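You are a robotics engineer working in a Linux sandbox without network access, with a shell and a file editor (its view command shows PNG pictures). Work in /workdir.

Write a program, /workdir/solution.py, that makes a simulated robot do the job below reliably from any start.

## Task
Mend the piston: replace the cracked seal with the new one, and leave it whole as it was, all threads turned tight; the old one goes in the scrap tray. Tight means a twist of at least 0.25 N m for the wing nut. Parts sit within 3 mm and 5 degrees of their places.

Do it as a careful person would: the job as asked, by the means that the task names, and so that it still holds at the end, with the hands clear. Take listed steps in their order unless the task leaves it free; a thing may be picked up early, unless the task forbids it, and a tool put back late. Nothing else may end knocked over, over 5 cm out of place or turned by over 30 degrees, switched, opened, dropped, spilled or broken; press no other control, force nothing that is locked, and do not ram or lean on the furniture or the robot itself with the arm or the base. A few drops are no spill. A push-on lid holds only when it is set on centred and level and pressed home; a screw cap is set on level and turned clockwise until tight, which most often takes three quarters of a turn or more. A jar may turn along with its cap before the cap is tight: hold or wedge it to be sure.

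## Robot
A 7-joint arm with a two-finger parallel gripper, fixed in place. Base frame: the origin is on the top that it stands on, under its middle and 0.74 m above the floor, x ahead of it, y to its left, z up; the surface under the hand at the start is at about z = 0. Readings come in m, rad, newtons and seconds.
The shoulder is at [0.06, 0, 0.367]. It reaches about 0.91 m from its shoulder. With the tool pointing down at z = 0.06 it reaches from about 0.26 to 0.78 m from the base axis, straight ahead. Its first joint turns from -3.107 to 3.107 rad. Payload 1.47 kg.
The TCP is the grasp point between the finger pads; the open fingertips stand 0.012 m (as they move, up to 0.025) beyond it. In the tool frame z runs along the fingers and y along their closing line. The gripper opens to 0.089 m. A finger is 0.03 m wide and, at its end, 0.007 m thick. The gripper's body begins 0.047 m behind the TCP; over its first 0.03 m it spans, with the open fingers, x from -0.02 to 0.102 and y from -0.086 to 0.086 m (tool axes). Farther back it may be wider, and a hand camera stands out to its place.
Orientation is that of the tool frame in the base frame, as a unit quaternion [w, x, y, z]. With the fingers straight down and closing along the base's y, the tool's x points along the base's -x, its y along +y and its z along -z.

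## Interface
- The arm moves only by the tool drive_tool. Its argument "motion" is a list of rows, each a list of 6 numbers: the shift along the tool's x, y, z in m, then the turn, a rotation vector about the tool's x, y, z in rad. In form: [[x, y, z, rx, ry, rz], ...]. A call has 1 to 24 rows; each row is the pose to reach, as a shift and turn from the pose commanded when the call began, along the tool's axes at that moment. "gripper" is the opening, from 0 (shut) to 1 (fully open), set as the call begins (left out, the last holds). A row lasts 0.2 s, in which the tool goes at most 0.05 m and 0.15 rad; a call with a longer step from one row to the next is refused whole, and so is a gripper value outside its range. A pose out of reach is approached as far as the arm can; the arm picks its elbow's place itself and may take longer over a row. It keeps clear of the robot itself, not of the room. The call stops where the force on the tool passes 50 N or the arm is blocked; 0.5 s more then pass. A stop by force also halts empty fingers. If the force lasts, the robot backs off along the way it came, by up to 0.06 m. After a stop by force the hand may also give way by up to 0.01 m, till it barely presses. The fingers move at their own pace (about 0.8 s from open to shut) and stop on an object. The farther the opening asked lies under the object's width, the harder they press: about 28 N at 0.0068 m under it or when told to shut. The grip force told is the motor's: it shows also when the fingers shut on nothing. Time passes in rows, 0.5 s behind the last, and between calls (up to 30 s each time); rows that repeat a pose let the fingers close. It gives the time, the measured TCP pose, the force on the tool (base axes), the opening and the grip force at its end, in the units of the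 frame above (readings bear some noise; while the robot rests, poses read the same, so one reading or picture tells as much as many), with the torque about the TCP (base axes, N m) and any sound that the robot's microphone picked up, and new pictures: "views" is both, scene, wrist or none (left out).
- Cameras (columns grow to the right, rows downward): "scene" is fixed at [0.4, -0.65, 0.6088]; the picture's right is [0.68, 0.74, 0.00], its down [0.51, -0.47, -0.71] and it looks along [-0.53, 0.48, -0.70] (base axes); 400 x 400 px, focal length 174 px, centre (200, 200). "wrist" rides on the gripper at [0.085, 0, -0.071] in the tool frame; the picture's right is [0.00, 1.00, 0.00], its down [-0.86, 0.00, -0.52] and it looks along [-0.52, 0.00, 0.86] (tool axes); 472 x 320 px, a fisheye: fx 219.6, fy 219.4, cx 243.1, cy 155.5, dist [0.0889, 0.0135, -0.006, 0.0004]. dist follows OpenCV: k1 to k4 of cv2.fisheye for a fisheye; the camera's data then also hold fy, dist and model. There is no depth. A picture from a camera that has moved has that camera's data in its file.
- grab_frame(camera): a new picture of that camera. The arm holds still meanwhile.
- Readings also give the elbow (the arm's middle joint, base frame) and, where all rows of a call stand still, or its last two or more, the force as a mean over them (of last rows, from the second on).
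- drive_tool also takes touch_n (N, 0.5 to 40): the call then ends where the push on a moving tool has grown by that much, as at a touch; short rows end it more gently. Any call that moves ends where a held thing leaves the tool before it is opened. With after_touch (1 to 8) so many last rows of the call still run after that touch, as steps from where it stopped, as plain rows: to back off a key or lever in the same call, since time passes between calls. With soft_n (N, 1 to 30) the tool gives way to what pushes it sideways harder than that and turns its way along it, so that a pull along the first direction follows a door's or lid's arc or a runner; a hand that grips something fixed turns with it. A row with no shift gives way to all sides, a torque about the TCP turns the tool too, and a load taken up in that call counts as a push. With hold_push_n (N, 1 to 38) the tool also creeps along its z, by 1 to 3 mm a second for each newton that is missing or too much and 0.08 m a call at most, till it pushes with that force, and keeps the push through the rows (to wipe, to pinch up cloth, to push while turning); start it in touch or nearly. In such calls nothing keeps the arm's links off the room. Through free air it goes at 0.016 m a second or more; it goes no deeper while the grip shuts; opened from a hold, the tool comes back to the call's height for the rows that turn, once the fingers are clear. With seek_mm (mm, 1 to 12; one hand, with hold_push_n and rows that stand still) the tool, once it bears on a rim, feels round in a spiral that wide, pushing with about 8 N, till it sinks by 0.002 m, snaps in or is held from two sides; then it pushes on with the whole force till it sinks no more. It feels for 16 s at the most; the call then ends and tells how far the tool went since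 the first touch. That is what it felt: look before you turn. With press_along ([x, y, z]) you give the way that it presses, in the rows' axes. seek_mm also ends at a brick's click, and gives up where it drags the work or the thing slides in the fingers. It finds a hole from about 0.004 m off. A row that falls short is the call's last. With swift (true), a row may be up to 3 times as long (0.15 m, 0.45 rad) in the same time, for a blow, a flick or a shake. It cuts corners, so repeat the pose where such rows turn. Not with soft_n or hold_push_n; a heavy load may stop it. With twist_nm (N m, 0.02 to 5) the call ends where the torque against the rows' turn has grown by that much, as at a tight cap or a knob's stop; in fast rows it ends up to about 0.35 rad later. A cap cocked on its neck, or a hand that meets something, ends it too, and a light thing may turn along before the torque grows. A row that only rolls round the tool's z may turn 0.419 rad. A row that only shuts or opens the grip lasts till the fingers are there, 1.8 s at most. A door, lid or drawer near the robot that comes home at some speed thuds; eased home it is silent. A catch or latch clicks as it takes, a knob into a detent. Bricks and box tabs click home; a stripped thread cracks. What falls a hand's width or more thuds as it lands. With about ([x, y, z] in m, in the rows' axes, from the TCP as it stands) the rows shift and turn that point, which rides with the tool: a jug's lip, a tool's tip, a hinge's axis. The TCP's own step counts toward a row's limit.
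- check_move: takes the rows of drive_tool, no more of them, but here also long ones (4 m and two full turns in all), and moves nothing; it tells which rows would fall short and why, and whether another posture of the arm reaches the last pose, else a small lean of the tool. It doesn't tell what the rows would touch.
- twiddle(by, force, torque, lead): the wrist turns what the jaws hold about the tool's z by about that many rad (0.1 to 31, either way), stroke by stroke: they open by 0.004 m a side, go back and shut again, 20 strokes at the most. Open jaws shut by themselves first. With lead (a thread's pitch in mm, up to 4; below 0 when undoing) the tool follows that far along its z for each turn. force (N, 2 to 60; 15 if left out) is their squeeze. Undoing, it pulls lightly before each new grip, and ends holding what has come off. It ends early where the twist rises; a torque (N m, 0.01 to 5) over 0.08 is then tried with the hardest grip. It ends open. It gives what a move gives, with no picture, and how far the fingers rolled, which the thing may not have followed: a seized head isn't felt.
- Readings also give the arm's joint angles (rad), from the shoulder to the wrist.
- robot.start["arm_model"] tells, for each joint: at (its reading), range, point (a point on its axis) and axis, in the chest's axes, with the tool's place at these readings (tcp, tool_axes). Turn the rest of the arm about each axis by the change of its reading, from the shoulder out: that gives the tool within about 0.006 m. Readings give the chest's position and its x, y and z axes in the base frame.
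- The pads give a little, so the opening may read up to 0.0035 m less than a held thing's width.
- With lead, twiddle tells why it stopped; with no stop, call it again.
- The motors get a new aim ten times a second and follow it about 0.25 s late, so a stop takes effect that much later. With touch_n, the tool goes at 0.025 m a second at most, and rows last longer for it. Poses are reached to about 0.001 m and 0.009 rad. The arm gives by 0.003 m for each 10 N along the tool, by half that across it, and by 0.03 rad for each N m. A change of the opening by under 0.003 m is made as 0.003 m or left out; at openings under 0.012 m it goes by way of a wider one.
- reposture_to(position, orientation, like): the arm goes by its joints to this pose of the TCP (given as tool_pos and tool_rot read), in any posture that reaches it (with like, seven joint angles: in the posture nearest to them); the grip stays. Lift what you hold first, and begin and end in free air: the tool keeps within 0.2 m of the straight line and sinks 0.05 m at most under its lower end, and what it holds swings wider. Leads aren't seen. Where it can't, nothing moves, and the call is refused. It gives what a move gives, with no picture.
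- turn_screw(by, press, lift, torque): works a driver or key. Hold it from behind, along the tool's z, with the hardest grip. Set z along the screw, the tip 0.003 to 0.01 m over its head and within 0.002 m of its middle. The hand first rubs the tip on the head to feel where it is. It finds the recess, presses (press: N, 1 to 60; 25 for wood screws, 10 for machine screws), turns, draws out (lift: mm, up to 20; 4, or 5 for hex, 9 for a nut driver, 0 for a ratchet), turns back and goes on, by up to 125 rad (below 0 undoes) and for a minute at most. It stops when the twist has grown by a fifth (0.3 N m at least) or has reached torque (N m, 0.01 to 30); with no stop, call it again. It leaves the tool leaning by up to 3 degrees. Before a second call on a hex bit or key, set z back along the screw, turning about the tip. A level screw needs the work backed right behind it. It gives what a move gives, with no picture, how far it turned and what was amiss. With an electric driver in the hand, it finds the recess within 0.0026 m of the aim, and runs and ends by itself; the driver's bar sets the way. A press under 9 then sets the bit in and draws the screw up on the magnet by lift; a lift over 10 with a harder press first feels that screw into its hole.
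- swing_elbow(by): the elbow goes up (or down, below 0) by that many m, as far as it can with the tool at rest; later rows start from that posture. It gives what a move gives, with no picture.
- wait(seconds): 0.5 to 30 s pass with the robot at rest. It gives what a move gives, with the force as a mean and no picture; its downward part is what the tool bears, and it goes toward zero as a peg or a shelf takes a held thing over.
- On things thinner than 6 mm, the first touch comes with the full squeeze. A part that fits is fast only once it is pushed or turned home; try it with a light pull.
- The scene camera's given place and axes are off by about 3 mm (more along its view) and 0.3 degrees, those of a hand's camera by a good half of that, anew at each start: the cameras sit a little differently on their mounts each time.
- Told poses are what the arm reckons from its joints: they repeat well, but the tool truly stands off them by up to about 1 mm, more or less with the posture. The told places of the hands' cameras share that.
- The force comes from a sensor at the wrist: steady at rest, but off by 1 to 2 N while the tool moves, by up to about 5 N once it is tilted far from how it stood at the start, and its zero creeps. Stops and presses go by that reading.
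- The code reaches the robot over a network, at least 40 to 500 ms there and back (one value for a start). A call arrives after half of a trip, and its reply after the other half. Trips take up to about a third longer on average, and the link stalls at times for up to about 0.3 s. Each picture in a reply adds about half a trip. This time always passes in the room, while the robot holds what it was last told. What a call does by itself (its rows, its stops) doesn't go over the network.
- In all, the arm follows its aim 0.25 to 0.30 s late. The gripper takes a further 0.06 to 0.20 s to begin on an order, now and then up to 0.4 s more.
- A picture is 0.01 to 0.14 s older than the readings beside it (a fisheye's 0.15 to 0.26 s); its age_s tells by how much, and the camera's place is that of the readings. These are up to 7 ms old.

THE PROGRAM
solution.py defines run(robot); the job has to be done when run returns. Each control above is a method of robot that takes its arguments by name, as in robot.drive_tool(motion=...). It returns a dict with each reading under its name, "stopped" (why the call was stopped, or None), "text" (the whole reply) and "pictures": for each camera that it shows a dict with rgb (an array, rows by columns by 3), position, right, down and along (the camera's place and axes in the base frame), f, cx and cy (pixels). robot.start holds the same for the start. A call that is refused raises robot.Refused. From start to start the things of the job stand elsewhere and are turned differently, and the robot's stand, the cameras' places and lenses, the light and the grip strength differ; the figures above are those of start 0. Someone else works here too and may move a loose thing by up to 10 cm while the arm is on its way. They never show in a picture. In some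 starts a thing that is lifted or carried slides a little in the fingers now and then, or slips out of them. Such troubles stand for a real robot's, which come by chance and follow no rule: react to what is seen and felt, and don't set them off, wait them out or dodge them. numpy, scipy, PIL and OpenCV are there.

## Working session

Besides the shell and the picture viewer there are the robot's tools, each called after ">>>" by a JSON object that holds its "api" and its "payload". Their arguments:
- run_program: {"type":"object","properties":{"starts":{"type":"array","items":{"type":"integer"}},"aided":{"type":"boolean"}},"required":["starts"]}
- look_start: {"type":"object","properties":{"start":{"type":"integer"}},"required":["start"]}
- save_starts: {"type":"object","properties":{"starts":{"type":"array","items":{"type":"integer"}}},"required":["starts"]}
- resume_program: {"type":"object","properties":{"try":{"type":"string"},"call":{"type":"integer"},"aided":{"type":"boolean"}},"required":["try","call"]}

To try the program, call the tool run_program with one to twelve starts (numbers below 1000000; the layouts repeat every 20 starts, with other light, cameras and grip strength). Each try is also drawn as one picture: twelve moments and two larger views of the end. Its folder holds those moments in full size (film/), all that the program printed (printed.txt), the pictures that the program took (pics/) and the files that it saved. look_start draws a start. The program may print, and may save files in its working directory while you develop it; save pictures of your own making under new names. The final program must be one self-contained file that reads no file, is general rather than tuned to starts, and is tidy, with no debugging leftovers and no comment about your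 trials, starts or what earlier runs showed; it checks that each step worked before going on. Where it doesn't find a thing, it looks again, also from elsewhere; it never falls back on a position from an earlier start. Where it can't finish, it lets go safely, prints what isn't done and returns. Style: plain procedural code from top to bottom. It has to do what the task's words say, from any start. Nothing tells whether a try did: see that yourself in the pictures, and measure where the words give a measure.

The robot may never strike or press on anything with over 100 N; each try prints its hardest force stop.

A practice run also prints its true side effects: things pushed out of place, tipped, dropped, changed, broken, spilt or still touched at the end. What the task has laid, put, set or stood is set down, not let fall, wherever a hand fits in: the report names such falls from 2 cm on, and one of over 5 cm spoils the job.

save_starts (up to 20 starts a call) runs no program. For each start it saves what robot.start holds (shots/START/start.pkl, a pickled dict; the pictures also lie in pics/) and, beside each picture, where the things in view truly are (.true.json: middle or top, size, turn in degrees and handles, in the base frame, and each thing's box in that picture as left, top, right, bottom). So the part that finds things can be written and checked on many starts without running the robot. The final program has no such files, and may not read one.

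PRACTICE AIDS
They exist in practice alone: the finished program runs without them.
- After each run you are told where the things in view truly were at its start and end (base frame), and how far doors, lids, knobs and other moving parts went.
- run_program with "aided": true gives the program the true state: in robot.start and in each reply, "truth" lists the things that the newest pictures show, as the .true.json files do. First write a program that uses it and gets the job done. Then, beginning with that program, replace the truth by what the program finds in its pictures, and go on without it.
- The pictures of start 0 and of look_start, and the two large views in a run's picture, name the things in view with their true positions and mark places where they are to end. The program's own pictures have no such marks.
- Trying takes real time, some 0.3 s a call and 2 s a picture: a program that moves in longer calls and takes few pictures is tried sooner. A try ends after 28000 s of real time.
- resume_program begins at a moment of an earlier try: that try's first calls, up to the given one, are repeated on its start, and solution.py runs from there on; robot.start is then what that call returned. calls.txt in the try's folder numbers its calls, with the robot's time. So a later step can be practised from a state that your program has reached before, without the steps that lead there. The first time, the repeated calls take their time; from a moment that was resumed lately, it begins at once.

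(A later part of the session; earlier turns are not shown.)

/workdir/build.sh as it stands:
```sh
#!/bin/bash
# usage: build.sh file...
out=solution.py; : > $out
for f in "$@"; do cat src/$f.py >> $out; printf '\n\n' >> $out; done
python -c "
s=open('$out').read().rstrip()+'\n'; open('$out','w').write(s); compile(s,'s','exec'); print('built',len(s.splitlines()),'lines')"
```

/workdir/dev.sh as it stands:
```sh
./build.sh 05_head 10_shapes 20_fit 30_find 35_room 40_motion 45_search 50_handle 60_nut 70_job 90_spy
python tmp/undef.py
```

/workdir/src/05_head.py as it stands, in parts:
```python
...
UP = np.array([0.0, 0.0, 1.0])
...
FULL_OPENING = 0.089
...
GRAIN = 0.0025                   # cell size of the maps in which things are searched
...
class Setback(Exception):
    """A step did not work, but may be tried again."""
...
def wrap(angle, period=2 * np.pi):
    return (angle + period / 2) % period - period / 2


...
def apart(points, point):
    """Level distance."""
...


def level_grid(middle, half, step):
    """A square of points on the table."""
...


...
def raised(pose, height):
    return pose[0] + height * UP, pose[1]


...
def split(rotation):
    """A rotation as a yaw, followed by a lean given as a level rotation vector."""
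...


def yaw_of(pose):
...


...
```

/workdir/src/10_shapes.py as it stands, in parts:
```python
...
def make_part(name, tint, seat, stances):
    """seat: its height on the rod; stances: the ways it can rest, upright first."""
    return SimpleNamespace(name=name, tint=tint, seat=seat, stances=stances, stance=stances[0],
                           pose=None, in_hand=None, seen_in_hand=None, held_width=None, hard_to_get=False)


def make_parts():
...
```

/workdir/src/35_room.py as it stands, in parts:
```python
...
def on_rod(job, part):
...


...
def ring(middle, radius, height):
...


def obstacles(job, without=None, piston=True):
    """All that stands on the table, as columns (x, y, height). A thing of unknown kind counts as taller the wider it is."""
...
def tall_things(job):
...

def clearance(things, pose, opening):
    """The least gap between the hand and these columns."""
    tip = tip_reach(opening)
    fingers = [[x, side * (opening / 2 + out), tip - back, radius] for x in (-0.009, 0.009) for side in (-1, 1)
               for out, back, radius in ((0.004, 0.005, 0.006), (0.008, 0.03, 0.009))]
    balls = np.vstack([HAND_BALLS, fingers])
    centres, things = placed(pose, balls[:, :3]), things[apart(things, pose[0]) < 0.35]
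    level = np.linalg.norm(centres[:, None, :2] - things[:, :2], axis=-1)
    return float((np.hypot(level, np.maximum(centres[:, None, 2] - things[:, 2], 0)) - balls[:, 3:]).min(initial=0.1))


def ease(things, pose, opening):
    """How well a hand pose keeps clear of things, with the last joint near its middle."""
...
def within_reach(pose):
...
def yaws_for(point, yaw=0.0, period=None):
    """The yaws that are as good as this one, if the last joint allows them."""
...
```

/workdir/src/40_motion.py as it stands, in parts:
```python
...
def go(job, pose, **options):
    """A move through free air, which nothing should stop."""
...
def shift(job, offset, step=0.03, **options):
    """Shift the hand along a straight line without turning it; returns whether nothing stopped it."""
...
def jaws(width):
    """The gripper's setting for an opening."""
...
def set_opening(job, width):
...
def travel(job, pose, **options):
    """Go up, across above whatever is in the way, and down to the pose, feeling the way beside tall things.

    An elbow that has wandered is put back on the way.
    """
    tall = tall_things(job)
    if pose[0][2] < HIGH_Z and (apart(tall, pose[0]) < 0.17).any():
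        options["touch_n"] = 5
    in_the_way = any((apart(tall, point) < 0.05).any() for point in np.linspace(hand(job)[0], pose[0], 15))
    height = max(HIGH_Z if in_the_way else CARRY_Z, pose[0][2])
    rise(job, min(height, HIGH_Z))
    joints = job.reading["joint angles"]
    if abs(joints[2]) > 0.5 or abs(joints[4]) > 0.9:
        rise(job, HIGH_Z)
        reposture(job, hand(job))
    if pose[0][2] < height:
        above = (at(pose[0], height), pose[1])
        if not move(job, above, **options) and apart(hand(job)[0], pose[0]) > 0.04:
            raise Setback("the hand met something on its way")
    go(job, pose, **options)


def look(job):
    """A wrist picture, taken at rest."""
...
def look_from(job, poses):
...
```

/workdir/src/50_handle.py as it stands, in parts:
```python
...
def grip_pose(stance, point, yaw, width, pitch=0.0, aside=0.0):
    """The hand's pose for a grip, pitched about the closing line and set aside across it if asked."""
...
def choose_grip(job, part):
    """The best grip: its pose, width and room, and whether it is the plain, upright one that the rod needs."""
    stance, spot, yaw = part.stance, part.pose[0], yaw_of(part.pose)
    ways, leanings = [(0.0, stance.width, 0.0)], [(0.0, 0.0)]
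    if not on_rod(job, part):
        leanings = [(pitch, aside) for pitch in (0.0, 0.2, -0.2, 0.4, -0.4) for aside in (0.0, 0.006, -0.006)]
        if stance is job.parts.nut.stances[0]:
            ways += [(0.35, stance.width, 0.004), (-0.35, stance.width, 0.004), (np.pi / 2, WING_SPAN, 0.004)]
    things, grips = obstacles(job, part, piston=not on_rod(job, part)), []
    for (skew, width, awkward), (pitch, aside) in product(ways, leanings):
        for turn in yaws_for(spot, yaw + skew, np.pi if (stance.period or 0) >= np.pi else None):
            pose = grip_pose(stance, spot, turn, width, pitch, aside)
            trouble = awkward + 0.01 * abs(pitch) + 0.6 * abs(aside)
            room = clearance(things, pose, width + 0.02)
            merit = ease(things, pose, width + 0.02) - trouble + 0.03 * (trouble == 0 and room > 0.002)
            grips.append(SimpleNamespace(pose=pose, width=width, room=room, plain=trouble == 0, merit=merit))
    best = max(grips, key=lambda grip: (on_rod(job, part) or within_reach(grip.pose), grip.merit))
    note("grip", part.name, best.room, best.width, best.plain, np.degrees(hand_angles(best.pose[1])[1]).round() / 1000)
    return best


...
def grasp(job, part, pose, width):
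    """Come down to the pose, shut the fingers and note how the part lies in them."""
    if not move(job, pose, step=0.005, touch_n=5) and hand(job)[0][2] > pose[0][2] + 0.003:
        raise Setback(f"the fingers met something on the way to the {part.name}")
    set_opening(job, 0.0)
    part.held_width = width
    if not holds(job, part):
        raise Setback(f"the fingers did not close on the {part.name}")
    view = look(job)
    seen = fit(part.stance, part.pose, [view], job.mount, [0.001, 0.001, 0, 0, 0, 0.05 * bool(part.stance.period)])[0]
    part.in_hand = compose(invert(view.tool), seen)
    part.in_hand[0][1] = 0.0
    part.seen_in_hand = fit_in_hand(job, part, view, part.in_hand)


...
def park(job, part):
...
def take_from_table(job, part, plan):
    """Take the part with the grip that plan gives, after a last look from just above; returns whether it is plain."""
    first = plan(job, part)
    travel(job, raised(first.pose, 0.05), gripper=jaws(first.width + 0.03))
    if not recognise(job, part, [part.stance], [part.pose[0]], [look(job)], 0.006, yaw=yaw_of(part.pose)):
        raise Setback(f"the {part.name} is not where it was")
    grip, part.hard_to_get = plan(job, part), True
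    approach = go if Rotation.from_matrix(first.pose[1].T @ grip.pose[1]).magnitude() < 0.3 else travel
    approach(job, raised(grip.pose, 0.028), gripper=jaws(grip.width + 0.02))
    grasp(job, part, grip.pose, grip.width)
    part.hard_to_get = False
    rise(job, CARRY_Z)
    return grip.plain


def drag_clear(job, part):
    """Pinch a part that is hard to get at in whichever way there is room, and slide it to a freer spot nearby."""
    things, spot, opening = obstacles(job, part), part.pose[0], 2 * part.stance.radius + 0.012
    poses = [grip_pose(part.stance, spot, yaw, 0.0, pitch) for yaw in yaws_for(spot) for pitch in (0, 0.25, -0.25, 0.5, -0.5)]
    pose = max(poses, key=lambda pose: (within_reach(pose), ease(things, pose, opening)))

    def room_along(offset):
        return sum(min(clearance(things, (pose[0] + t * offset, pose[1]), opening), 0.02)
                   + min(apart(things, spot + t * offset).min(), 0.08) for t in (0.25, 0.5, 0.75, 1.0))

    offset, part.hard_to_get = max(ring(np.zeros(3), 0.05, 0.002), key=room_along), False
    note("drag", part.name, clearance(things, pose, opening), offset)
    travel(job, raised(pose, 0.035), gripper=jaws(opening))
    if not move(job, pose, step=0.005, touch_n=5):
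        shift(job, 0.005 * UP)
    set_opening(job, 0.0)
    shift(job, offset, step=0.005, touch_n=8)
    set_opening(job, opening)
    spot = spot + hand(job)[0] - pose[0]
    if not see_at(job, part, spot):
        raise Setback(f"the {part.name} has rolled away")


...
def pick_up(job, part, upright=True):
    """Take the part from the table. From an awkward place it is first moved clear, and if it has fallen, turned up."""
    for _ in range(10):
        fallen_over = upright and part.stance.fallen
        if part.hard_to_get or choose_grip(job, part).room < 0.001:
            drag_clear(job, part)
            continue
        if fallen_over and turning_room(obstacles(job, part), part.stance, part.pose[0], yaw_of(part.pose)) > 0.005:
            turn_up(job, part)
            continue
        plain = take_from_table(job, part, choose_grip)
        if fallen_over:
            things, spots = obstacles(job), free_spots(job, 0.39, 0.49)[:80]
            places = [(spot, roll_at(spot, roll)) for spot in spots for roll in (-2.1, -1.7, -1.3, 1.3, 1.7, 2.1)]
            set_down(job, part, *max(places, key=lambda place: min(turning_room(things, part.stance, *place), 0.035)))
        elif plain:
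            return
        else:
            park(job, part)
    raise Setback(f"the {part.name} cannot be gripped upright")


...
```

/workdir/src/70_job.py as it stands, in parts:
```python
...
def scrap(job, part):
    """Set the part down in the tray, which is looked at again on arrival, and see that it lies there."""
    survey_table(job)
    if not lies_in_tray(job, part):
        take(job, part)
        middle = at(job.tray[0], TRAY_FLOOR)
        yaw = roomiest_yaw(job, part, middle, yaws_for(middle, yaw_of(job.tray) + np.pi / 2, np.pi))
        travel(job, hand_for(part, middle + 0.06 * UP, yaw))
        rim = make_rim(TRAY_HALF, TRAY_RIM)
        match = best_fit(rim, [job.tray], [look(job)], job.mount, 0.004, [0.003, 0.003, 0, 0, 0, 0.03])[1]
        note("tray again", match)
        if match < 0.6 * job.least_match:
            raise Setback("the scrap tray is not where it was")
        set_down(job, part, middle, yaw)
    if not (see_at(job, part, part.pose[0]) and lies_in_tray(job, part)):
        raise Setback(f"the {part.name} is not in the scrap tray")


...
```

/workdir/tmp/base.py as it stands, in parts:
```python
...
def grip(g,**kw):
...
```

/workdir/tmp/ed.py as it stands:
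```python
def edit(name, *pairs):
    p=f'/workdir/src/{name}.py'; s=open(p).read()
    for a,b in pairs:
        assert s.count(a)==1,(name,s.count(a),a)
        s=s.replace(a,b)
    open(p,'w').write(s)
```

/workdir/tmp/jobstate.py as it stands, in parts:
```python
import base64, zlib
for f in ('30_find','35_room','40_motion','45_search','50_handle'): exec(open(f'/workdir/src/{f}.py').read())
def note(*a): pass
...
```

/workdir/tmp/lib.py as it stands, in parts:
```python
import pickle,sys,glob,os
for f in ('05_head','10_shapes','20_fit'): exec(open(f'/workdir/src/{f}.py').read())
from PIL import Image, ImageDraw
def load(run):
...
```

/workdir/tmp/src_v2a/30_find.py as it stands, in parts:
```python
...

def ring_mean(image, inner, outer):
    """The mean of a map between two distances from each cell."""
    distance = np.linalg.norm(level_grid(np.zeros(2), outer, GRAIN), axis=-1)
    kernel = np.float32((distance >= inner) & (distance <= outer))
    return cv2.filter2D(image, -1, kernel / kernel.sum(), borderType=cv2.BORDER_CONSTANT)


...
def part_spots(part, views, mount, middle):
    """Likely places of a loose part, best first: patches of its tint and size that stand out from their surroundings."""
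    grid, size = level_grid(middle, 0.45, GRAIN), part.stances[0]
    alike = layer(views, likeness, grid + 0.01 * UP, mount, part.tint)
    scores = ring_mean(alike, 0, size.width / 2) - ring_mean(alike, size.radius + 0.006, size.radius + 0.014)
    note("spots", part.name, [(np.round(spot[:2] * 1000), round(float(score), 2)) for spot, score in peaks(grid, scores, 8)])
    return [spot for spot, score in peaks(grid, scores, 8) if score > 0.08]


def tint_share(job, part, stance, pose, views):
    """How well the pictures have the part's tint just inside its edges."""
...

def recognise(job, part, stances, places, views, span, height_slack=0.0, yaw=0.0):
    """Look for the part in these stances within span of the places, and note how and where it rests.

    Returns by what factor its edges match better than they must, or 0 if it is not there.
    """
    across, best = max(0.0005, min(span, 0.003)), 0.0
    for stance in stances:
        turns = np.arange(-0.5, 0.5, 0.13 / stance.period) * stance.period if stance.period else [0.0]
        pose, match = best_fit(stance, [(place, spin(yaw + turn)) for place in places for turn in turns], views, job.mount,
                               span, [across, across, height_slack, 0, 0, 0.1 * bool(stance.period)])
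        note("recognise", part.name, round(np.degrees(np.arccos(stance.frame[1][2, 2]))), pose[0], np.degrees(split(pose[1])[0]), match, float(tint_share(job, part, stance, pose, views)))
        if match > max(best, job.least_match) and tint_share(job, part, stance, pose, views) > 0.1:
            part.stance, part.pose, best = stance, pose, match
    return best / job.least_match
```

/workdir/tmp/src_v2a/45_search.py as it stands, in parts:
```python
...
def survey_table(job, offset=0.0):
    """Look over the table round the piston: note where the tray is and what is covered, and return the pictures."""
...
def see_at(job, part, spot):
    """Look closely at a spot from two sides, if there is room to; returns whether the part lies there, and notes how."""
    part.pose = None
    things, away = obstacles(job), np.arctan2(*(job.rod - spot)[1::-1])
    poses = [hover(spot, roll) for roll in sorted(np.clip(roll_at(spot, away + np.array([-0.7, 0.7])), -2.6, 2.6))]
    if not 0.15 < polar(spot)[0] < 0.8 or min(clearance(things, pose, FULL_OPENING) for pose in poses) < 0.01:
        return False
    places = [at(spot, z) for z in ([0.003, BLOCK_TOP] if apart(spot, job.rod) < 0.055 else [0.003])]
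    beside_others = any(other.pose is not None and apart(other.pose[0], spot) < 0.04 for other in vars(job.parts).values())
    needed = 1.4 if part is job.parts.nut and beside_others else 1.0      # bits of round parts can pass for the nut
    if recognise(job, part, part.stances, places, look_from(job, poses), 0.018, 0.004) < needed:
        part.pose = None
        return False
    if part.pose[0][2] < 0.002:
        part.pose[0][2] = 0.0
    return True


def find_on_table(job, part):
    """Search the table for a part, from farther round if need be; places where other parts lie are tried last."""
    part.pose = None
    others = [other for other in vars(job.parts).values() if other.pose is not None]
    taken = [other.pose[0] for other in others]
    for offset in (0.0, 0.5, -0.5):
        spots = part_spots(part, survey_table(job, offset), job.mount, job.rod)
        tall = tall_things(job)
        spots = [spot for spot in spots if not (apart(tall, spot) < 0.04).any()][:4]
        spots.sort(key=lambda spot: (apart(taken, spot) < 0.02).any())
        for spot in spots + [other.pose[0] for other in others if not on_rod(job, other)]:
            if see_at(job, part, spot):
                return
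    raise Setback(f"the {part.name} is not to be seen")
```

```bash
cd /workdir && python - <<'EOF'
exec(open('tmp/ed.py').read())
edit('30_find',
('''def ring_mean(image, inner, outer):
    """The mean of a map between two distances from each cell."""
    distance = np.linalg.norm(level_grid(np.zeros(2), outer, GRAIN), axis=-1)
    kernel = np.float32((distance >= inner) & (distance <= outer))
''', '''def ring_mean(image, inner, outer, bearing=0.0, spread=np.pi):
    """The mean of a map between two distances from each cell, all round or within spread of a bearing."""
    x, y, _ = np.moveaxis(level_grid(np.zeros(2), outer, GRAIN), -1, 0)
    distance, off = np.hypot(x, y), np.abs(wrap(np.arctan2(y, x) - bearing))
    kernel = np.float32((distance >= inner) & (distance <= outer) & (off <= spread))
'''),
('''    """Likely places of a loose part, best first: patches of its tint and size that stand out from their surroundings."""''',
 '''    """Likely places of a loose part, best first: patches of its tint and size that stand out on all sides."""'''),
('''    scores = ring_mean(alike, 0, size.width / 2) - ring_mean(alike, size.radius + 0.006, size.radius + 0.014)
''', '''    sides = [ring_mean(alike, size.radius + 0.006, size.radius + 0.014, k * np.pi / 4, np.pi / 8) for k in range(8)]
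    scores = ring_mean(alike, 0, size.width / 2) - np.max(sides, axis=0)
'''),
('''if score > 0.08]''', '''if score > 0.04]'''),
('''def recognise(job, part, stances, places, views, span, height_slack=0.0, yaw=0.0):
    """Look for the part in these stances within span of the places, and note how and where it rests.

    Returns by what factor its edges match better than they must, or 0 if it is not there.
    """
    across, best = max(0.0005, min(span, 0.003)), 0.0
''', '''def recognise(job, part, stances, places, views, span, height_slack=0.0, yaw=0.0, strictness=1.0):
    """Look for the part in these stances within span of the places; returns whether it is there, and notes how it rests."""
    across, best, found = max(0.0005, min(span, 0.003)), strictness * job.least_match, False
'''),
('''        if match > max(best, job.least_match) and tint_share(job, part, stance, pose, views) > 0.1:
            part.stance, part.pose, best = stance, pose, match
    return best / job.least_match
''', '''        if match > best and pose[0][2] > -0.005 and tint_share(job, part, stance, pose, views) > 0.1:
            part.stance, part.pose, best, found = stance, pose, match, True
    return found
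'''))
edit('45_search',
('''    needed = 1.4 if part is job.parts.nut and beside_others else 1.0      # bits of round parts can pass for the nut
    if recognise(job, part, part.stances, places, look_from(job, poses), 0.018, 0.004) < needed:
        part.pose = None
        return False
''', '''    strictness = 1.4 if part is job.parts.nut and beside_others else 1.0      # bits of round parts can pass for the nut
    if not recognise(job, part, part.stances, places, look_from(job, poses), 0.018, 0.004, strictness=strictness):
        return False
'''),
('''    taken = [other.pose[0] for other in others]
    for offset in (0.0, 0.5, -0.5):
        spots = part_spots(part, survey_table(job, offset), job.mount, job.rod)
        tall = tall_things(job)
        spots = [spot for spot in spots if not (apart(tall, spot) < 0.04).any()][:4]
        spots.sort(key=lambda spot: (apart(taken, spot) < 0.02).any())
        for spot in spots + [other.pose[0] for other in others if not on_rod(job, other)]:
            if see_at(job, part, spot):
                return
''', '''    taken, tried = [other.pose[0] for other in others], []
    for offset in (0.0, 0.5, -0.5):
        spots = part_spots(part, survey_table(job, offset), job.mount, job.rod)
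        spots.sort(key=lambda spot: (apart(taken, spot) < 0.02).any())
        tall = tall_things(job)
        for spot in spots + [other.pose[0] for other in others if not on_rod(job, other)]:
            if not (apart(tall, spot) < 0.04).any() and all(apart(spot, other) > 0.008 for other in tried):
                if see_at(job, part, spot):
                    return
                tried.append(spot)
'''))
edit('35_room',
('''    """The least gap between the hand and these columns."""''', '''    """The least gap between these columns and the hand, with its fingers as they shut from this opening."""'''),
('''for out, back, radius in ((0.004, 0.005, 0.006), (0.008, 0.03, 0.009))]''', '''for out, back, radius in ((-0.005, 0.005, 0.006), (0.004, 0.005, 0.006), (0.008, 0.03, 0.009))]'''))
edit('40_motion',
('''    """Go up, across above whatever is in the way, and down to the pose, feeling the way beside tall things.
''', '''    """Go up, across above whatever is in the way, and down to the pose, feeling the way where there is little room.
'''),
('''            raise Setback("the hand met something on its way")
    go(job, pose, **options)
''', '''            raise Setback("the hand met something on its way")
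        if clearance(obstacles(job), pose, FULL_OPENING) < 0.01:
            options["touch_n"] = 5
    go(job, pose, **options)
'''))
edit('10_shapes', ("hard_to_get=False", "missed_at=None"))
edit('50_handle',
('''for pitch in (0.0, 0.2, -0.2, 0.4, -0.4) for aside''', '''for pitch in (0.0, 0.2, -0.2) for aside'''),
('''0.006, yaw=yaw_of(part.pose)):''', '''0.006, yaw=yaw_of(part.pose), strictness=0.8):'''),
('''    grip, part.hard_to_get = plan(job, part), True
''', '''    grip, part.missed_at = plan(job, part), part.pose[0]
'''),
('''    approach(job, raised(grip.pose, 0.028), gripper=jaws(grip.width + 0.02))''', '''    approach(job, raised(grip.pose, 0.028), gripper=jaws(grip.width + 0.02), touch_n=5)'''),
('''    part.hard_to_get = False
''', '''    part.missed_at = None
'''),
('''    poses = [grip_pose(part.stance, spot, yaw, 0.0, pitch) for yaw in yaws_for(spot) for pitch in (0, 0.25, -0.25, 0.5, -0.5)]
    pose = max(poses, key=lambda pose: (within_reach(pose), ease(things, pose, opening)))
''', '''    low = SimpleNamespace(tips=0.002)
    poses = [grip_pose(low, spot, yaw, 0.0, pitch) for yaw in yaws_for(spot) for pitch in (0, 0.25, -0.25, 0.5, -0.5)]
    pose = max(poses, key=lambda pose: (within_reach(pose), ease(things, pose, opening) - 0.05 * pose[1][2, 2]))
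'''),
('''    offset, part.hard_to_get = max(ring(np.zeros(3), 0.05, 0.002), key=room_along), False
''', '''    offset, part.missed_at = max(ring(np.zeros(3), 0.05, 0.002), key=room_along), None
'''),
('''    set_opening(job, 0.0)
    shift(job, offset, step=0.005, touch_n=8)
''', '''    while job.reading["gripper_force"] < 10 and job.reading["opening"] > 0.012:
        set_opening(job, job.reading["opening"] - 0.005)
        if job.reading["ft_force"][2] > 6:
            shift(job, 0.003 * UP)
    shift(job, offset, step=0.005, touch_n=8)
'''),
('''        if part.hard_to_get or choose_grip(job, part).room < 0.001:
''', '''        missed = part.missed_at is not None and apart(part.missed_at, part.pose[0]) < 0.02
        if missed or choose_grip(job, part).room < 0.002:
'''))
edit('70_job', ('''                survey_table(job)
                park(job, part)''', '''                with suppress(Setback):
                    survey_table(job)
                park(job, part)'''))
EOF
./dev.sh; cat > tmp/t.py <<'EOF'
exec(open('/workdir/tmp/lib.py').read()); exec(open('/workdir/tmp/jobstate.py').read())
V,mount,rod=load('024_start41/'); P=make_parts()
def note(*a): print(*a)
for n in (405,437,469):
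    views=[v for v in V if v.n>=n and v.tool[0][2]>0.36][:5]; part_spots(P.weight,views,mount,rod)
D=pickle.load(open('tmp/surv.pkl','rb')); res={}
for d in D:
    size=getattr(P,d['part']).stances[0]; grid=level_grid(d['rod'],0.45,GRAIN); alike=np.float32(d['alike'])
    sides = [ring_mean(alike, size.radius + 0.006, size.radius + 0.014, k * np.pi / 4, np.pi / 8) for k in range(8)]
    scores = ring_mean(alike, 0, size.width / 2) - np.max(sides, axis=0)
    res.setdefault(d['part'],[]).append(scores[apart(grid,np.array(d['truth']['centre']))<0.02].max())
for k,r in res.items(): print(k,np.sort(r)[:8].round(2))
EOF
python tmp/t.py | sed 's/array//g' | tr -d '[]()'; grep -h "gripper_force" -r runs/024_start36/calls.txt | head -2; python - <<'EOF'
import pickle
R=pickle.load(open('/workdir/runs/024_start37/record.pkl','rb'))
print(sorted({(r['opening'],r['gripper_force']) for t,n,r in R if 'opening' in r})[:60])
EOF
```

```text
built 1433 lines
unused local job in turning_grip
unused top set()
spots valve weight  378., -174., 0.23,  408., -462., 0.22,  -65., -424., 0.2, 113., -37., 0.2,   73., -129., 0.16,  268., -814., 0.14,  235., -464., 0.13,  195., -867., 0.11
spots valve weight   78., -144., 0.2,  370., -172., 0.16,  263., -819., 0.16, 115., -29., 0.11,  405., -462., 0.11,  305., -479., 0.1,  205., -862., 0.1,   43., -427., 0.08
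spots valve weight  -67., -422., 0.29,  403., -462., 0.22,  238., -462., 0.21,   65., -132., 0.17, -10., -34., 0.13, 125., -39., 0.12,  390., -182., 0.12,  510., -392., 0.11
new_seal 0.41 0.43 0.45 0.49 0.52 0.52 0.52 0.54
nut 0.16 0.21 0.24 0.24 0.27 0.28 0.29 0.29
weight -0.04 -0.02  0.1   0.22  0.28  0.3   0.3   0.3 
spreader 0.15 0.23 0.25 0.31 0.32 0.32 0.33 0.34
old_seal 0.17 0.17 0.18 0.2  0.34 0.34 0.34 0.38
[(0.0216, 22.7), (0.0216, 23.0), (0.0216, 23.1), (0.0216, 23.3), (0.0239, 22.6), (0.0239, 22.7), (0.0239, 23.1), (0.026, 22.5), (0.026, 22.9), (0.026, 23.5), (0.026, 23.6), (0.0359, 0.0), (0.0359, 0.1), (0.0507, 0.1), (0.0541, 0.0), (0.0556, 0.2), (0.0577, 22.2), (0.0577, 22.6), (0.0577, 22.7), (0.0577, 23.0), (0.0577, 23.4), (0.064, 0.1), (0.0884, 0.0), (0.0884, 0.1), (0.0889, 0.0), (0.0889, 0.1), (0.0889, 0.2)]
```

```bash
cd /workdir && python - <<'EOF'
exec(open('tmp/ed.py').read())
edit('50_handle',
('''    while job.reading["gripper_force"] < 10 and job.reading["opening"] > 0.012:
        set_opening(job, job.reading["opening"] - 0.005)
        if job.reading["ft_force"][2] > 6:
            shift(job, 0.003 * UP)
''', '''    for width in np.arange(opening - 0.005, 0.012, -0.005):      # by steps, as a fingertip may ride up on the part
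        set_opening(job, width)
        if job.reading["ft_force"][2] > 6:
            shift(job, 0.003 * UP)
        elif job.reading["gripper_force"] > 10:
            break
'''))
EOF
./dev.sh
```

```text
built 1435 lines
unused local job in turning_grip
unused top set()
```

>>> {"api": "run_program", "payload": {"starts": [44,45,46,47,48,49,50,51,52,53], "aided": true}}

```text
start 44: the program ran to its end; ended at 3614 s after 1468 calls; force stops 0; side effects: pp valve on the floor; picture: runs/025_start44/film.png
truly, at the start (base frame, m): piston body middle [0.35, -0.2, 0.059], turned -180.0 degrees; seal middle [0.221, -0.255, 0.009], turned 176.0 degrees; spreader middle [0.35, -0.2, 0.082], turned -180.0 degrees; valve weight middle [0.35, -0.2, 0.104], turned -180.0 degrees; wing nut middle [0.35, -0.2, 0.125], turned -180.0 degrees; cracked seal middle [0.35, -0.2, 0.074], turned -180.0 degrees; scrap tray top [0.512, -0.25, 0.004], turned 153.0 degrees; leaflet middle [0.36, -0.494, 0.133], turned 173.0 degrees; tallow tin middle [-0.07, -0.555, 0.023], turned -180.0 degrees
truly, at the end (base frame, m): piston body middle [0.35, -0.2, 0.059], turned -180.0 degrees; seal middle [0.349, -0.2, 0.075], turned 160.0 degrees; spreader middle [0.35, -0.2, 0.083], turned 179.0 degrees; wing nut middle [0.351, -0.08, 0.013], turned 135.0 degrees; cracked seal middle [0.375, -0.427, 0.013], turned -161.0 degrees; scrap tray top [0.375, -0.422, 0.004], turned 81.0 degrees; scrap tray middle [0.375, -0.422, 0.016], turned 81.0 degrees; leaflet middle [0.332, -0.59, 0.133], turned 176.0 degrees
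Setback: the part slipped out of the fingers.
Setback: the part slipped out of the fingers.
Setback: the valve weight has rolled away.
Setback: the valve weight has rolled away.
Setback: the part slipped out of the fingers.
Setback: the part slipped out of the fingers.
Setback: the part slipped out of the fingers.
Setback: the valve weight is not to be seen.
Setback: the valve weight has rolled away.
Setback: the valve weight is not where it was.
Setback: the hand did not get where it was sent.
Setback: the hand did not get where it was sent.
Setback: the valve weight has rolled away.
Setback: the hand did not get where it was sent.
Setback: the hand did not get where it was sent.
Setback: the hand did not get where it was sent.
Setback: the hand did not get where it was sent.
Setback: the valve weight has rolled away.
Setback: the valve weight has rolled away.
Stopped, as the valve weight could not be handled. Not done: fit the valve weight; tighten the wing nut; see that the cracked seal is still in the tray.

start 45: the program ran to its end; ended at 1020 s after 471 calls; force stops 0; side effects: pp worn was dropped, not set down; pp nut was dropped, not set down; pp spreader was dropped, not set down; pp valve was dropped, not set down; picture: runs/025_start45/film.png
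truly, at the start (base frame, m): seal middle [0.078, -0.275, 0.009], turned -29.0 degrees; spreader middle [0.177, -0.248, 0.082], turned 135.0 degrees; valve weight middle [0.177, -0.248, 0.104], turned 135.0 degrees; wing nut middle [0.177, -0.248, 0.125], turned 135.0 degrees; cracked seal middle [0.177, -0.248, 0.074], turned 135.0 degrees; scrap tray top [0.289, -0.399, 0.004], turned 131.0 degrees; scrap tray middle [0.289, -0.399, 0.016], turned 131.0 degrees; leaflet middle [0.038, -0.536, 0.133], turned 150.0 degrees
truly, at the end (base frame, m): piston body middle [0.177, -0.248, 0.059], turned 135.0 degrees; seal middle [0.177, -0.247, 0.075], turned 30.0 degrees; spreader middle [0.177, -0.247, 0.083], turned 75.0 degrees; valve weight middle [0.196, -0.202, 0.023], turned 129.0 degrees; wing nut middle [0.455, -0.133, 0.009], turned -25.0 degrees; cracked seal middle [0.3, -0.388, 0.013], turned 146.0 degrees; scrap tray top [0.289, -0.399, 0.004], turned 131.0 degrees; frog middle [0.29, 0.035, 0.038], turned 147.0 degrees
Setback: the part slipped out of the fingers.
Setback: the part slipped out of the fingers.
Setback: the part slipped out of the fingers.
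Setback: the part slipped out of the fingers.
Setback: the part slipped out of the fingers.
Setback: the hand did not get where it was sent.
Setback: the hand met something on its way.
Setback: the hand did not get where it was sent.
Setback: the hand did not get where it was sent.
Setback: the hand did not get where it was sent.
Setback: the hand did not get where it was sent.
Setback: the hand did not get where it was sent.
Setback: the hand did not get where it was sent.
Setback: the hand did not get where it was sent.
Stopped, as the valve weight could not be handled. Not done: fit the valve weight; tighten the wing nut; see that the cracked seal is still in the tray.

start 46: the program ran to its end; ended at 2579 s after 1383 calls; force stops 0; side effects: pp worn was dropped, not set down; picture: runs/025_start46/film.png
truly, at the start (base frame, m): piston body middle [0.177, -0.389, 0.059], turned 135.0 degrees; seal middle [0.285, -0.313, 0.009], turned 106.0 degrees; spreader middle [0.177, -0.389, 0.082], turned 135.0 degrees; valve weight middle [0.177, -0.389, 0.104], turned 135.0 degrees; wing nut middle [0.177, -0.389, 0.125], turned 135.0 degrees; cracked seal middle [0.177, -0.389, 0.074], turned 135.0 degrees; scrap tray top [0.407, -0.412, 0.004], turned 165.0 degrees; leaflet middle [0.055, -0.566, 0.133], turned 139.0 degrees
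truly, at the end (base frame, m): seal middle [0.177, -0.388, 0.074], turned 89.0 degrees; spreader middle [0.177, -0.389, 0.082], turned 134.0 degrees; valve weight middle [0.177, -0.389, 0.104], turned -121.0 degrees; wing nut middle [0.177, -0.389, 0.125], turned -28.0 degrees; cracked seal middle [0.42, -0.436, 0.013], turned 54.0 degrees; scrap tray top [0.408, -0.412, 0.004], turned 165.0 degrees; leaflet middle [0.055, -0.566, 0.133], turned 139.0 degrees; scrap tray middle [0.408, -0.412, 0.016], turned 165.0 degrees
Setback: the part slipped out of the fingers.
Setback: the part slipped out of the fingers.
Setback: the wing nut cannot be gripped upright.
Setback: the wing nut cannot be gripped upright.
Setback: the wing nut cannot be gripped upright.
Setback: the wing nut cannot be gripped upright.
Setback: the wing nut cannot be gripped upright.
The piston is mended.

start 47: the program ran to its end; ended at 2200 s after 1000 calls; force stops 0; side effects: pp worn was dropped, not set down; picture: runs/025_start47/film.png
truly, at the start (base frame, m): seal middle [0.068, -0.439, 0.009], turned 66.0 degrees; spreader middle [0.141, -0.495, 0.082], turned 135.0 degrees; valve weight middle [0.141, -0.495, 0.104], turned 135.0 degrees; wing nut middle [0.141, -0.495, 0.125], turned 135.0 degrees; cracked seal middle [0.141, -0.495, 0.074], turned 135.0 degrees; scrap tray top [0.316, -0.634, 0.004], turned 121.0 degrees; leaflet middle [-0.028, -0.685, 0.133], turned 131.0 degrees; scrap tray middle [0.316, -0.634, 0.016], turned 121.0 degrees
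truly, at the end (base frame, m): piston body middle [0.141, -0.495, 0.059], turned 135.0 degrees; seal middle [0.068, -0.439, 0.009], turned 66.0 degrees; spreader middle [0.313, -0.476, 0.017], turned 45.0 degrees; valve weight middle [0.142, -0.346, 0.009], turned 146.0 degrees; wing nut middle [0.231, -0.421, 0.013], turned -90.0 degrees; cracked seal middle [0.229, -0.594, 0.026], turned -32.0 degrees; scrap tray top [0.316, -0.634, 0.004], turned 121.0 degrees; leaflet middle [-0.028, -0.685, 0.133], turned 131.0 degrees; scrap tray middle [0.316, -0.634, 0.016], turned 121.0 degrees; frog middle [0.255, -0.212, 0.038], turned 147.0 degrees
Setback: the part slipped out of the fingers.
Setback: the part slipped out of the fingers.
Setback: the cracked seal is not to be seen.
Setback: the cracked seal is not to be seen.
Setback: the cracked seal is not to be seen.
Setback: the cracked seal is not to be seen.
Setback: the cracked seal is not to be seen.
Setback: the cracked seal is not to be seen.
Setback: the cracked seal is not to be seen.
Setback: the cracked seal is not to be seen.
Setback: the cracked seal is not to be seen.
Stopped, as the cracked seal could not be handled. Not done: put the cracked seal in the scrap tray; fit the new seal; fit the spreader; fit the valve weight; tighten the wing nut; see that the cracked seal is still in the tray.

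start 48: the program ran to its end; ended at 1604 s after 768 calls; force stops 0; side effects: pp spreader was dropped, not set down; pp valve was dropped, not set down; picture: runs/025_start48/film.png
truly, at the start (base frame, m): seal middle [0.006, -0.303, 0.009], turned 1.0 degrees; spreader middle [0.106, -0.389, 0.082], turned 135.0 degrees; valve weight middle [0.106, -0.389, 0.104], turned 135.0 degrees; wing nut middle [0.106, -0.389, 0.125], turned 135.0 degrees; cracked seal middle [0.106, -0.389, 0.074], turned 135.0 degrees; scrap tray top [0.297, -0.428, 0.004], turned 110.0 degrees; scrap tray middle [0.297, -0.428, 0.016], turned 110.0 degrees; frog middle [0.219, -0.106, 0.038], turned 147.0 degrees
truly, at the end (base frame, m): piston body middle [0.106, -0.389, 0.059], turned 135.0 degrees; seal middle [0.106, -0.389, 0.075], turned -14.0 degrees; spreader middle [0.106, -0.39, 0.083], turned 74.0 degrees; valve weight middle [-0.082, -0.385, 0.009], turned 107.0 degrees; wing nut middle [0.181, -0.299, 0.013], turned 105.0 degrees; cracked seal middle [0.295, -0.431, 0.013], turned -115.0 degrees; scrap tray top [0.297, -0.428, 0.004], turned 110.0 degrees; leaflet middle [-0.045, -0.637, 0.133], turned 144.0 degrees; tallow tin middle [-0.442, -0.343, 0.023], turned 135.0 degrees
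Setback: the part slipped out of the fingers.
Setback: the part slipped out of the fingers.
Setback: the part slipped out of the fingers.
Setback: the valve weight has rolled away.
Setback: the valve weight has rolled away.
Setback: the valve weight is not where it was.
Setback: the valve weight has rolled away.
Setback: the valve weight has rolled away.
Setback: the valve weight has rolled away.
Setback: the valve weight has rolled away.
Setback: the valve weight has rolled away.
Setback: the valve weight has rolled away.
Stopped, as the valve weight could not be handled. Not done: fit the valve weight; tighten the wing nut; see that the cracked seal is still in the tray.

start 49: the program ran to its end; ended at 1364 s after 676 calls; force stops 0; side effects: pp valve was dropped, not set down; pp spreader was dropped, not set down; pp nut was dropped, not set down; picture: runs/025_start49/film.png
truly, at the start (base frame, m): seal middle [0.274, -0.403, 0.009], turned -117.0 degrees; spreader middle [0.106, -0.389, 0.082], turned 135.0 degrees; valve weight middle [0.106, -0.389, 0.104], turned 135.0 degrees; wing nut middle [0.106, -0.389, 0.125], turned 135.0 degrees; cracked seal middle [0.106, -0.389, 0.074], turned 135.0 degrees; scrap tray top [0.338, -0.538, 0.004], turned 151.0 degrees; leaflet middle [-0.1, -0.616, 0.133], turned 138.0 degrees
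truly, at the end (base frame, m): seal middle [0.106, -0.39, 0.074], turned -148.0 degrees; spreader middle [0.106, -0.389, 0.082], turned 134.0 degrees; valve weight middle [0.106, -0.389, 0.104], turned -176.0 degrees; wing nut middle [0.106, -0.389, 0.125], turned 142.0 degrees; cracked seal middle [0.336, -0.539, 0.013], turned 111.0 degrees; scrap tray top [0.338, -0.538, 0.004], turned 151.0 degrees; leaflet middle [-0.1, -0.616, 0.133], turned 138.0 degrees
Setback: the part slipped out of the fingers.
Setback: the part slipped out of the fingers.
Setback: the part slipped out of the fingers.
Setback: the part slipped out of the fingers.
Setback: the part slipped out of the fingers.
Setback: the part slipped out of the fingers.
Setback: the fingers did not close on the wing nut.
Setback: the part slipped out of the fingers.
The piston is mended.

start 50: the program ran to its end; ended at 1549 s after 677 calls; force stops 0; side effects: none; picture: runs/025_start50/film.png
truly, at the start (base frame, m): piston body middle [0.071, -0.424, 0.059], turned 135.0 degrees; seal middle [0.029, -0.305, 0.009], turned 84.0 degrees; spreader middle [0.071, -0.424, 0.082], turned 135.0 degrees; valve weight middle [0.071, -0.424, 0.104], turned 135.0 degrees; wing nut middle [0.071, -0.424, 0.125], turned 135.0 degrees; cracked seal middle [0.071, -0.424, 0.074], turned 135.0 degrees; scrap tray top [0.244, -0.624, 0.004], turned 107.0 degrees; frog middle [0.184, -0.141, 0.038], turned 147.0 degrees
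truly, at the end (base frame, m): piston body middle [0.07, -0.424, 0.059], turned 135.0 degrees; seal middle [-0.124, -0.13, 0.009], turned 152.0 degrees; spreader middle [-0.08, -0.35, 0.013], turned 120.0 degrees; valve weight middle [0.146, -0.306, 0.009], turned 150.0 degrees; wing nut middle [0.164, -0.409, 0.01], turned 20.0 degrees; cracked seal middle [0.24, -0.624, 0.013], turned -162.0 degrees; scrap tray top [0.244, -0.625, 0.004], turned 107.0 degrees; frog middle [0.184, -0.141, 0.038], turned 147.0 degrees
Setback: the part slipped out of the fingers.
Setback: the valve weight slipped out of the fingers.
Setback: the part slipped out of the fingers.
Setback: the part slipped out of the fingers.
Setback: the seal is not to be seen.
Setback: the fingers met something on the way to the seal.
Setback: the seal is not to be seen.
Setback: the hand did not get where it was sent.
Setback: the fingers met something on the way to the seal.
Setback: the seal is not to be seen.
Setback: the hand did not get where it was sent.
Setback: the seal is not to be seen.
Setback: the fingers met something on the way to the seal.
Stopped, as the seal could not be handled. Not done: fit the new seal; fit the spreader; fit the valve weight; tighten the wing nut; see that the cracked seal is still in the tray.

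start 51: the program ran to its end; ended at 1008 s after 484 calls; force stops 0; side effects: none; picture: runs/025_start51/film.png
truly, at the start (base frame, m): piston body middle [0.283, -0.424, 0.059], turned 135.0 degrees; seal middle [0.27, -0.304, 0.009], turned -53.0 degrees; spreader middle [0.283, -0.424, 0.082], turned 135.0 degrees; valve weight middle [0.283, -0.424, 0.104], turned 135.0 degrees; wing nut middle [0.283, -0.424, 0.125], turned 135.0 degrees; cracked seal middle [0.283, -0.424, 0.074], turned 135.0 degrees; scrap tray top [0.476, -0.564, 0.004], turned 147.0 degrees; frog middle [0.396, -0.142, 0.038], turned 147.0 degrees
truly, at the end (base frame, m): seal middle [0.283, -0.424, 0.074], turned -71.0 degrees; spreader middle [0.283, -0.425, 0.082], turned 134.0 degrees; valve weight middle [0.283, -0.424, 0.104], turned 49.0 degrees; wing nut middle [0.283, -0.424, 0.125], turned 161.0 degrees; cracked seal middle [0.474, -0.563, 0.013], turned 72.0 degrees; scrap tray top [0.476, -0.564, 0.004], turned 147.0 degrees; leaflet middle [0.135, -0.649, 0.133], turned 141.0 degrees; frog middle [0.396, -0.142, 0.038], turned 147.0 degrees
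Setback: the part slipped out of the fingers.
Setback: the part slipped out of the fingers.
Setback: the fingers did not close on the valve weight.
The piston is mended.

start 52: the program ran to its end; ended at 983 s after 426 calls; force stops 0; side effects: none; picture: runs/025_start52/film.png
truly, at the start (base frame, m): piston body middle [0.3, -0.2, 0.059], turned -180.0 degrees; seal middle [0.244, -0.025, 0.009], turned -71.0 degrees; spreader middle [0.3, -0.2, 0.082], turned -180.0 degrees; valve weight middle [0.3, -0.2, 0.104], turned -180.0 degrees; wing nut middle [0.3, -0.2, 0.125], turned -180.0 degrees; cracked seal middle [0.3, -0.2, 0.074], turned -180.0 degrees; scrap tray top [0.473, -0.061, 0.004], turned 170.0 degrees; scrap tray middle [0.473, -0.061, 0.016], turned 170.0 degrees; frog middle [0.18, 0.08, 0.038], turned -168.0 degrees
truly, at the end (base frame, m): seal middle [0.3, -0.201, 0.074], turned -103.0 degrees; spreader middle [0.299, -0.2, 0.082], turned 176.0 degrees; valve weight middle [0.299, -0.199, 0.104], turned 67.0 degrees; wing nut middle [0.3, -0.2, 0.125], turned -178.0 degrees; cracked seal middle [0.471, -0.063, 0.013], turned -52.0 degrees; scrap tray top [0.473, -0.061, 0.004], turned 170.0 degrees; leaflet middle [0.275, -0.411, 0.133], turned 178.0 degrees; scrap tray middle [0.473, -0.061, 0.016], turned 170.0 degrees
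Setback: the part slipped out of the fingers.
The piston is mended.

start 53: the program ran to its end; ended at 1581 s after 709 calls; force stops 0; side effects: none; picture: runs/025_start53/film.png
truly, at the start (base frame, m): piston body middle [0.177, -0.46, 0.059], turned 135.0 degrees; seal middle [0.313, -0.444, 0.009], turned -3.0 degrees; spreader middle [0.177, -0.46, 0.082], turned 135.0 degrees; valve weight middle [0.177, -0.46, 0.104], turned 135.0 degrees; wing nut middle [0.177, -0.46, 0.125], turned 135.0 degrees; cracked seal middle [0.177, -0.46, 0.074], turned 135.0 degrees; scrap tray top [0.245, -0.674, 0.004], turned 130.0 degrees; frog middle [0.29, -0.177, 0.038], turned 147.0 degrees
truly, at the end (base frame, m): seal middle [0.177, -0.459, 0.074], turned -3.0 degrees; spreader middle [0.177, -0.46, 0.082], turned 14.0 degrees; valve weight middle [0.177, -0.46, 0.104], turned 22.0 degrees; wing nut middle [0.177, -0.46, 0.125], turned -38.0 degrees; cracked seal middle [0.243, -0.674, 0.013], turned -89.0 degrees; scrap tray top [0.245, -0.674, 0.004], turned 130.0 degrees; frog middle [0.29, -0.177, 0.038], turned 147.0 degrees
Setback: the part slipped out of the fingers.
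Setback: the part slipped out of the fingers.
Setback: the part slipped out of the fingers.
Setback: the seal is not where it was.
Setback: the hand did not get where it was sent.
Setback: row 1 steps farther than a row can; nothing moved.
Setback: the spreader slipped out of the fingers.
Setback: the part slipped out of the fingers.
Setback: the part slipped out of the fingers.
The piston is mended.
```

```bash
cd /workdir && cat > tmp/brief.py <<'EOF'
import sys,re
run,pat,n=sys.argv[1],sys.argv[2],int(sys.argv[3]) if len(sys.argv)>3 else 80
L=open(f'/workdir/runs/{run}/log.txt').read().split('\n'); out=[]; on=False; call=0; last={}
rec=[]
def flush():
    global rec
    if rec:
        b=max(rec,key=lambda r:r[0]); out.append(f'  rec[{len(rec)}] '+b[1]); rec=[]
for l in L:
    m=re.match(r'\s+#(\d+)',l)
    if m: call=int(m.group(1))
    if not on and (re.search(pat,l) if not pat.isdigit() else call>=int(pat)): on=True
    if not on: continue
    if m:
        if 'stopped' in l and 'TOUCH' not in l or 'out of reach' in l: flush(); out.append(l.strip()[:190])
        continue
    if l.startswith('recognise'):
        try: rec.append((float(l.split()[-2]),re.sub(r'\s+',' ',l[10:])[:90]))
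        except: pass
        continue
    flush()
    if l.startswith(('spots','check','do up','spot tray','probe')): continue
    if 'truth' in l:
        mm=re.match(r'\s+truth (.*?) \[(.*?)\] (\S+) (\S+)',l); c=[float(x) for x in mm.group(2).split(',')]
        if c[2]>0.035 and mm.group(1) not in('leaflet','piston body'): continue
        l=f'    T {mm.group(1)} {c} y{float(mm.group(3)):.0f} t{mm.group(4)}'
    l=re.sub(r' +',' ',l)[:130]
    if not out or out[-1].split(' @')[0]!=l: out.append(l+f' @{call}')
print('\n'.join(out[:n]))
EOF
python tmp/brief.py 025_start44 "SABOTAGE" 110
```

```text
SABOTAGE valve weight 0 5 @137
SETBACK the part slipped out of the fingers @137
 T valve weight [-0.035, 0.066, -0.719] y45 t92 @138
 T valve weight [0.044, -0.618, -0.721] y-45 t104 @139
 T valve weight [0.125, -0.498, -0.721] y141 t109 @140
 T valve weight [0.115, -0.57, -0.724] y129 t122 @141
 T valve weight [0.163, -0.582, -0.724] y-23 t122 @142
  rec[1] valve weight 0 [ 349.1 -199.7 92.8] 0.0000 0.1931 0.0358
 T valve weight [0.159, -0.567, -0.724] y64 t122 @143
 T valve weight [0.163, -0.575, -0.724] y-155 t122 @144
 T valve weight [0.124, -0.603, -0.724] y-16 t122 @145
 T valve weight [0.113, -0.581, -0.724] y86 t122 @146
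 T valve weight [0.148, -0.605, -0.724] y-3 t122 @147
 T valve weight [0.158, -0.565, -0.724] y-101 t122 @148
  rec[6] valve weight 122 [ 4.845e+02 -1.902e+02 1.000e-01] 85.3057 0.2961 0.3121
grip valve weight -0.0032 0.0420 True [0. 0. 0.] @161
drag valve weight 0.0051 [ 15.5 -47.6 2. ] @161
 T scrap tray [0.513, -0.256, 0.016] y154 t0 @168
 T scrap tray [0.514, -0.26, 0.016] y155 t0 @169
#171 drive 365.4 [ 483.8 -189.4   28.5] y-180 l0 0.0192 [0.1, 1.2, 1.5] -0.01 stopped in row 1: the held thing left the tool; the commanded pose is now the measured one
 T scrap tray [0.514, -0.262, 0.016] y155 t0 @171
SETBACK the part slipped out of the fingers @171
  rec[1] valve weight 0 [ 349.4 -199.5 94.1] 0.0000 0.1720 0.0315
  rec[9] valve weight 122 [ 5.742e+02 -2.436e+02 -5.000e-01] 45.0023 0.2582 0.3517
grip valve weight -0.0047 0.0420 True [0. 0. 0.] @202
drag valve weight 0.0043 [-40.5 -29.4 2. ] @202
 T scrap tray [0.511, -0.265, 0.016] y153 t0 @211
 T scrap tray [0.473, -0.292, 0.016] y147 t0 @214
  rec[3] valve weight 122 [ 534.9 -281.6 0.7] 58.7380 0.2823 0.3604
grip valve weight 0.0003 0.0420 True [0. 0. 0.] @220
drag valve weight 0.0100 [-40.5 29.4 2. ] @220
 T scrap tray [0.47, -0.295, 0.016] y144 t0 @228
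 T scrap tray [0.467, -0.292, 0.016] y140 t0 @230
 T scrap tray [0.465, -0.278, 0.016] y128 t0 @231
 T scrap tray [0.45, -0.276, 0.016] y129 t0 @232
  rec[3] valve weight 122 [ 4.964e+02 -2.665e+02 -4.000e-01] 42.8994 0.1887 0.3278
SETBACK the valve weight has rolled away @238
  rec[1] valve weight 0 [ 349.2 -199.5 92.6] 0.0000 0.1882 0.0303
  rec[3] valve weight 122 [ 439.5 -210.1 0.6] 111.8628 0.2638 0.3505
grip valve weight -0.0025 0.0420 True [0. 0. 0.] @258
drag valve weight 0.0044 [ -0. -50. 2.] @258
 T scrap tray [0.45, -0.279, 0.016] y129 t0 @264
 T scrap tray [0.449, -0.282, 0.016] y129 t0 @265
 T scrap tray [0.449, -0.287, 0.016] y128 t0 @266
 T scrap tray [0.441, -0.292, 0.016] y123 t0 @267
 T scrap tray [0.441, -0.29, 0.016] y123 t0 @268
 T scrap tray [0.434, -0.289, 0.016] y118 t0 @269
 T scrap tray [0.433, -0.339, 0.016] y118 t0 @270
 T leaflet [0.355, -0.515, 0.133] y171 t0 @270
  rec[3] valve weight 122 [ 435.2 -273.6 1. ] 100.2532 0.2466 0.3744
SETBACK the valve weight has rolled away @276
  rec[1] valve weight 0 [ 349.4 -199.5 94.1] 0.0000 0.1824 0.0259
  rec[3] valve weight 122 [ 436. -273.8 2.5] 109.9308 0.2762 0.3470
grip valve weight -0.0001 0.0420 False [0. 0. 0.] @297
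drag valve weight 0.0024 [-15.5 -47.6 2. ] @297
 T scrap tray [0.432, -0.341, 0.016] y118 t0 @302
 T leaflet [0.355, -0.517, 0.133] y171 t0 @302
 T scrap tray [0.432, -0.343, 0.016] y118 t0 @303
 T leaflet [0.354, -0.519, 0.133] y171 t0 @303
 T scrap tray [0.431, -0.346, 0.016] y118 t0 @304
 T leaflet [0.354, -0.521, 0.133] y171 t0 @304
 T scrap tray [0.431, -0.348, 0.016] y118 t0 @305
 T leaflet [0.353, -0.523, 0.133] y171 t0 @305
 T scrap tray [0.43, -0.351, 0.016] y118 t0 @306
 T leaflet [0.353, -0.526, 0.133] y170 t0 @306
#307 drive 589.3 [ 435.4 -273.2   29.5] y165 l0 0.0192 [0.0, 0.5, -0.5] 0.01 stopped in row 1: the held thing left the tool; the commanded pose is now the measured one
 T scrap tray [0.418, -0.351, 0.016] y111 t0 @307
SETBACK the part slipped out of the fingers @307
  rec[1] valve weight 0 [ 349.5 -199.5 94.9] 0.0000 0.1720 0.0258
  rec[3] valve weight 122 [ 4.285e+02 -2.860e+02 1.000e-01] 93.2380 0.2732 0.3156
grip valve weight -0.0019 0.0420 True [0. 0. 0.] @328
drag valve weight 0.0046 [-15.5 -47.6 2. ] @328
 T scrap tray [0.416, -0.355, 0.016] y110 t0 @334
 T leaflet [0.351, -0.531, 0.133] y170 t0 @334
#335 drive 635.1 [ 428.4 -285.8   27.4] y165 l0 0.0369 [0.3, 0.8, 2.4] 0.0 stopped in row 1: the held thing left the tool; the commanded pose is now the measured one
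 T scrap tray [0.414, -0.358, 0.016] y109 t0 @335
 T leaflet [0.35, -0.533, 0.133] y170 t0 @335
SETBACK the part slipped out of the fingers @335
  rec[1] valve weight 0 [ 349.7 -199.5 94.5] 0.0000 0.1792 0.0315
  rec[6] valve weight 122 [ 427. -293.2 1.6] 101.1577 0.2748 0.3001
grip valve weight 0.0006 0.0420 False [0. 0. 0.] @360
drag valve weight 0.0034 [-15.5 -47.6 2. ] @360
 T scrap tray [0.411, -0.365, 0.016] y107 t0 @366
 T leaflet [0.348, -0.54, 0.133] y170 t0 @366
 T scrap tray [0.411, -0.366, 0.016] y106 t0 @368
#370 drive 704.1 [ 426.  -293.3   28.7] y165 l0 0.0195 [0.0, 0.5, 0.6] 0.0 stopped in row 1: the held thing left the tool; the commanded pose is now the measured one
 T scrap tray [0.4, -0.369, 0.016] y100 t0 @370
SETBACK the part slipped out of the fingers @370
  rec[1] valve weight 0 [ 349. -199.6 92.6] 0.0000 0.1681 0.0231
  rec[21] valve weight 122 [ 220.4 -244.2 -1.4] 84.0654 0.3072 0.0006
  rec[3] valve weight 122 [234.4 97.2 3.1] 38.9696 0.2314 0.0851
  rec[6] valve weight 122 [ 421.2 -306.1 1.5] 93.9925 0.2359 0.3368
SETBACK the valve weight is not to be seen @459
  rec[1] valve weight 0 [ 349.6 -199.2 92.9] 0.0000 0.1615 0.0255
  rec[12] valve weight 122 [ 422.5 -306.9 2.7] 97.8613 0.2786 0.3452
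grip valve weight -0.0039 0.0420 True [0. 0. 0.] @492
drag valve weight 0.0032 [-15.5 -47.6 2. ] @492
 T scrap tray [0.4, -0.371, 0.016] y99 t0 @501
 T scrap tray [0.4, -0.373, 0.016] y97 t0 @502
 T leaflet [0.346, -0.546, 0.133] y170 t0 @502
 T scrap tray [0.381, -0.416, 0.016] y83 t0 @504
 T leaflet [0.336, -0.578, 0.133] y173 t0 @504
  rec[3] valve weight 122 [ 419. -366.1 5.2] 92.4109 0.2265 0.3877
SETBACK the valve weight has rolled away @510
  rec[1] valve weight 0 [ 349.7 -199.4 93.6] 0.0000 0.1631 0.0309
  rec[21] valve weight 122 [ 220.7 -244.2 -1.8] 80.4455 0.2984 0.0005
  rec[3] valve weight 122 [237.2 59.3 -0.7] -51.4367 0.2543 0.1415
===== lay_aside spreader @575
grip spreader 0.0781 0.0240 True [0. 0. 0.] @575
 T spreader [0.471, -0.125, 0.021] y-164 t0 @585
```

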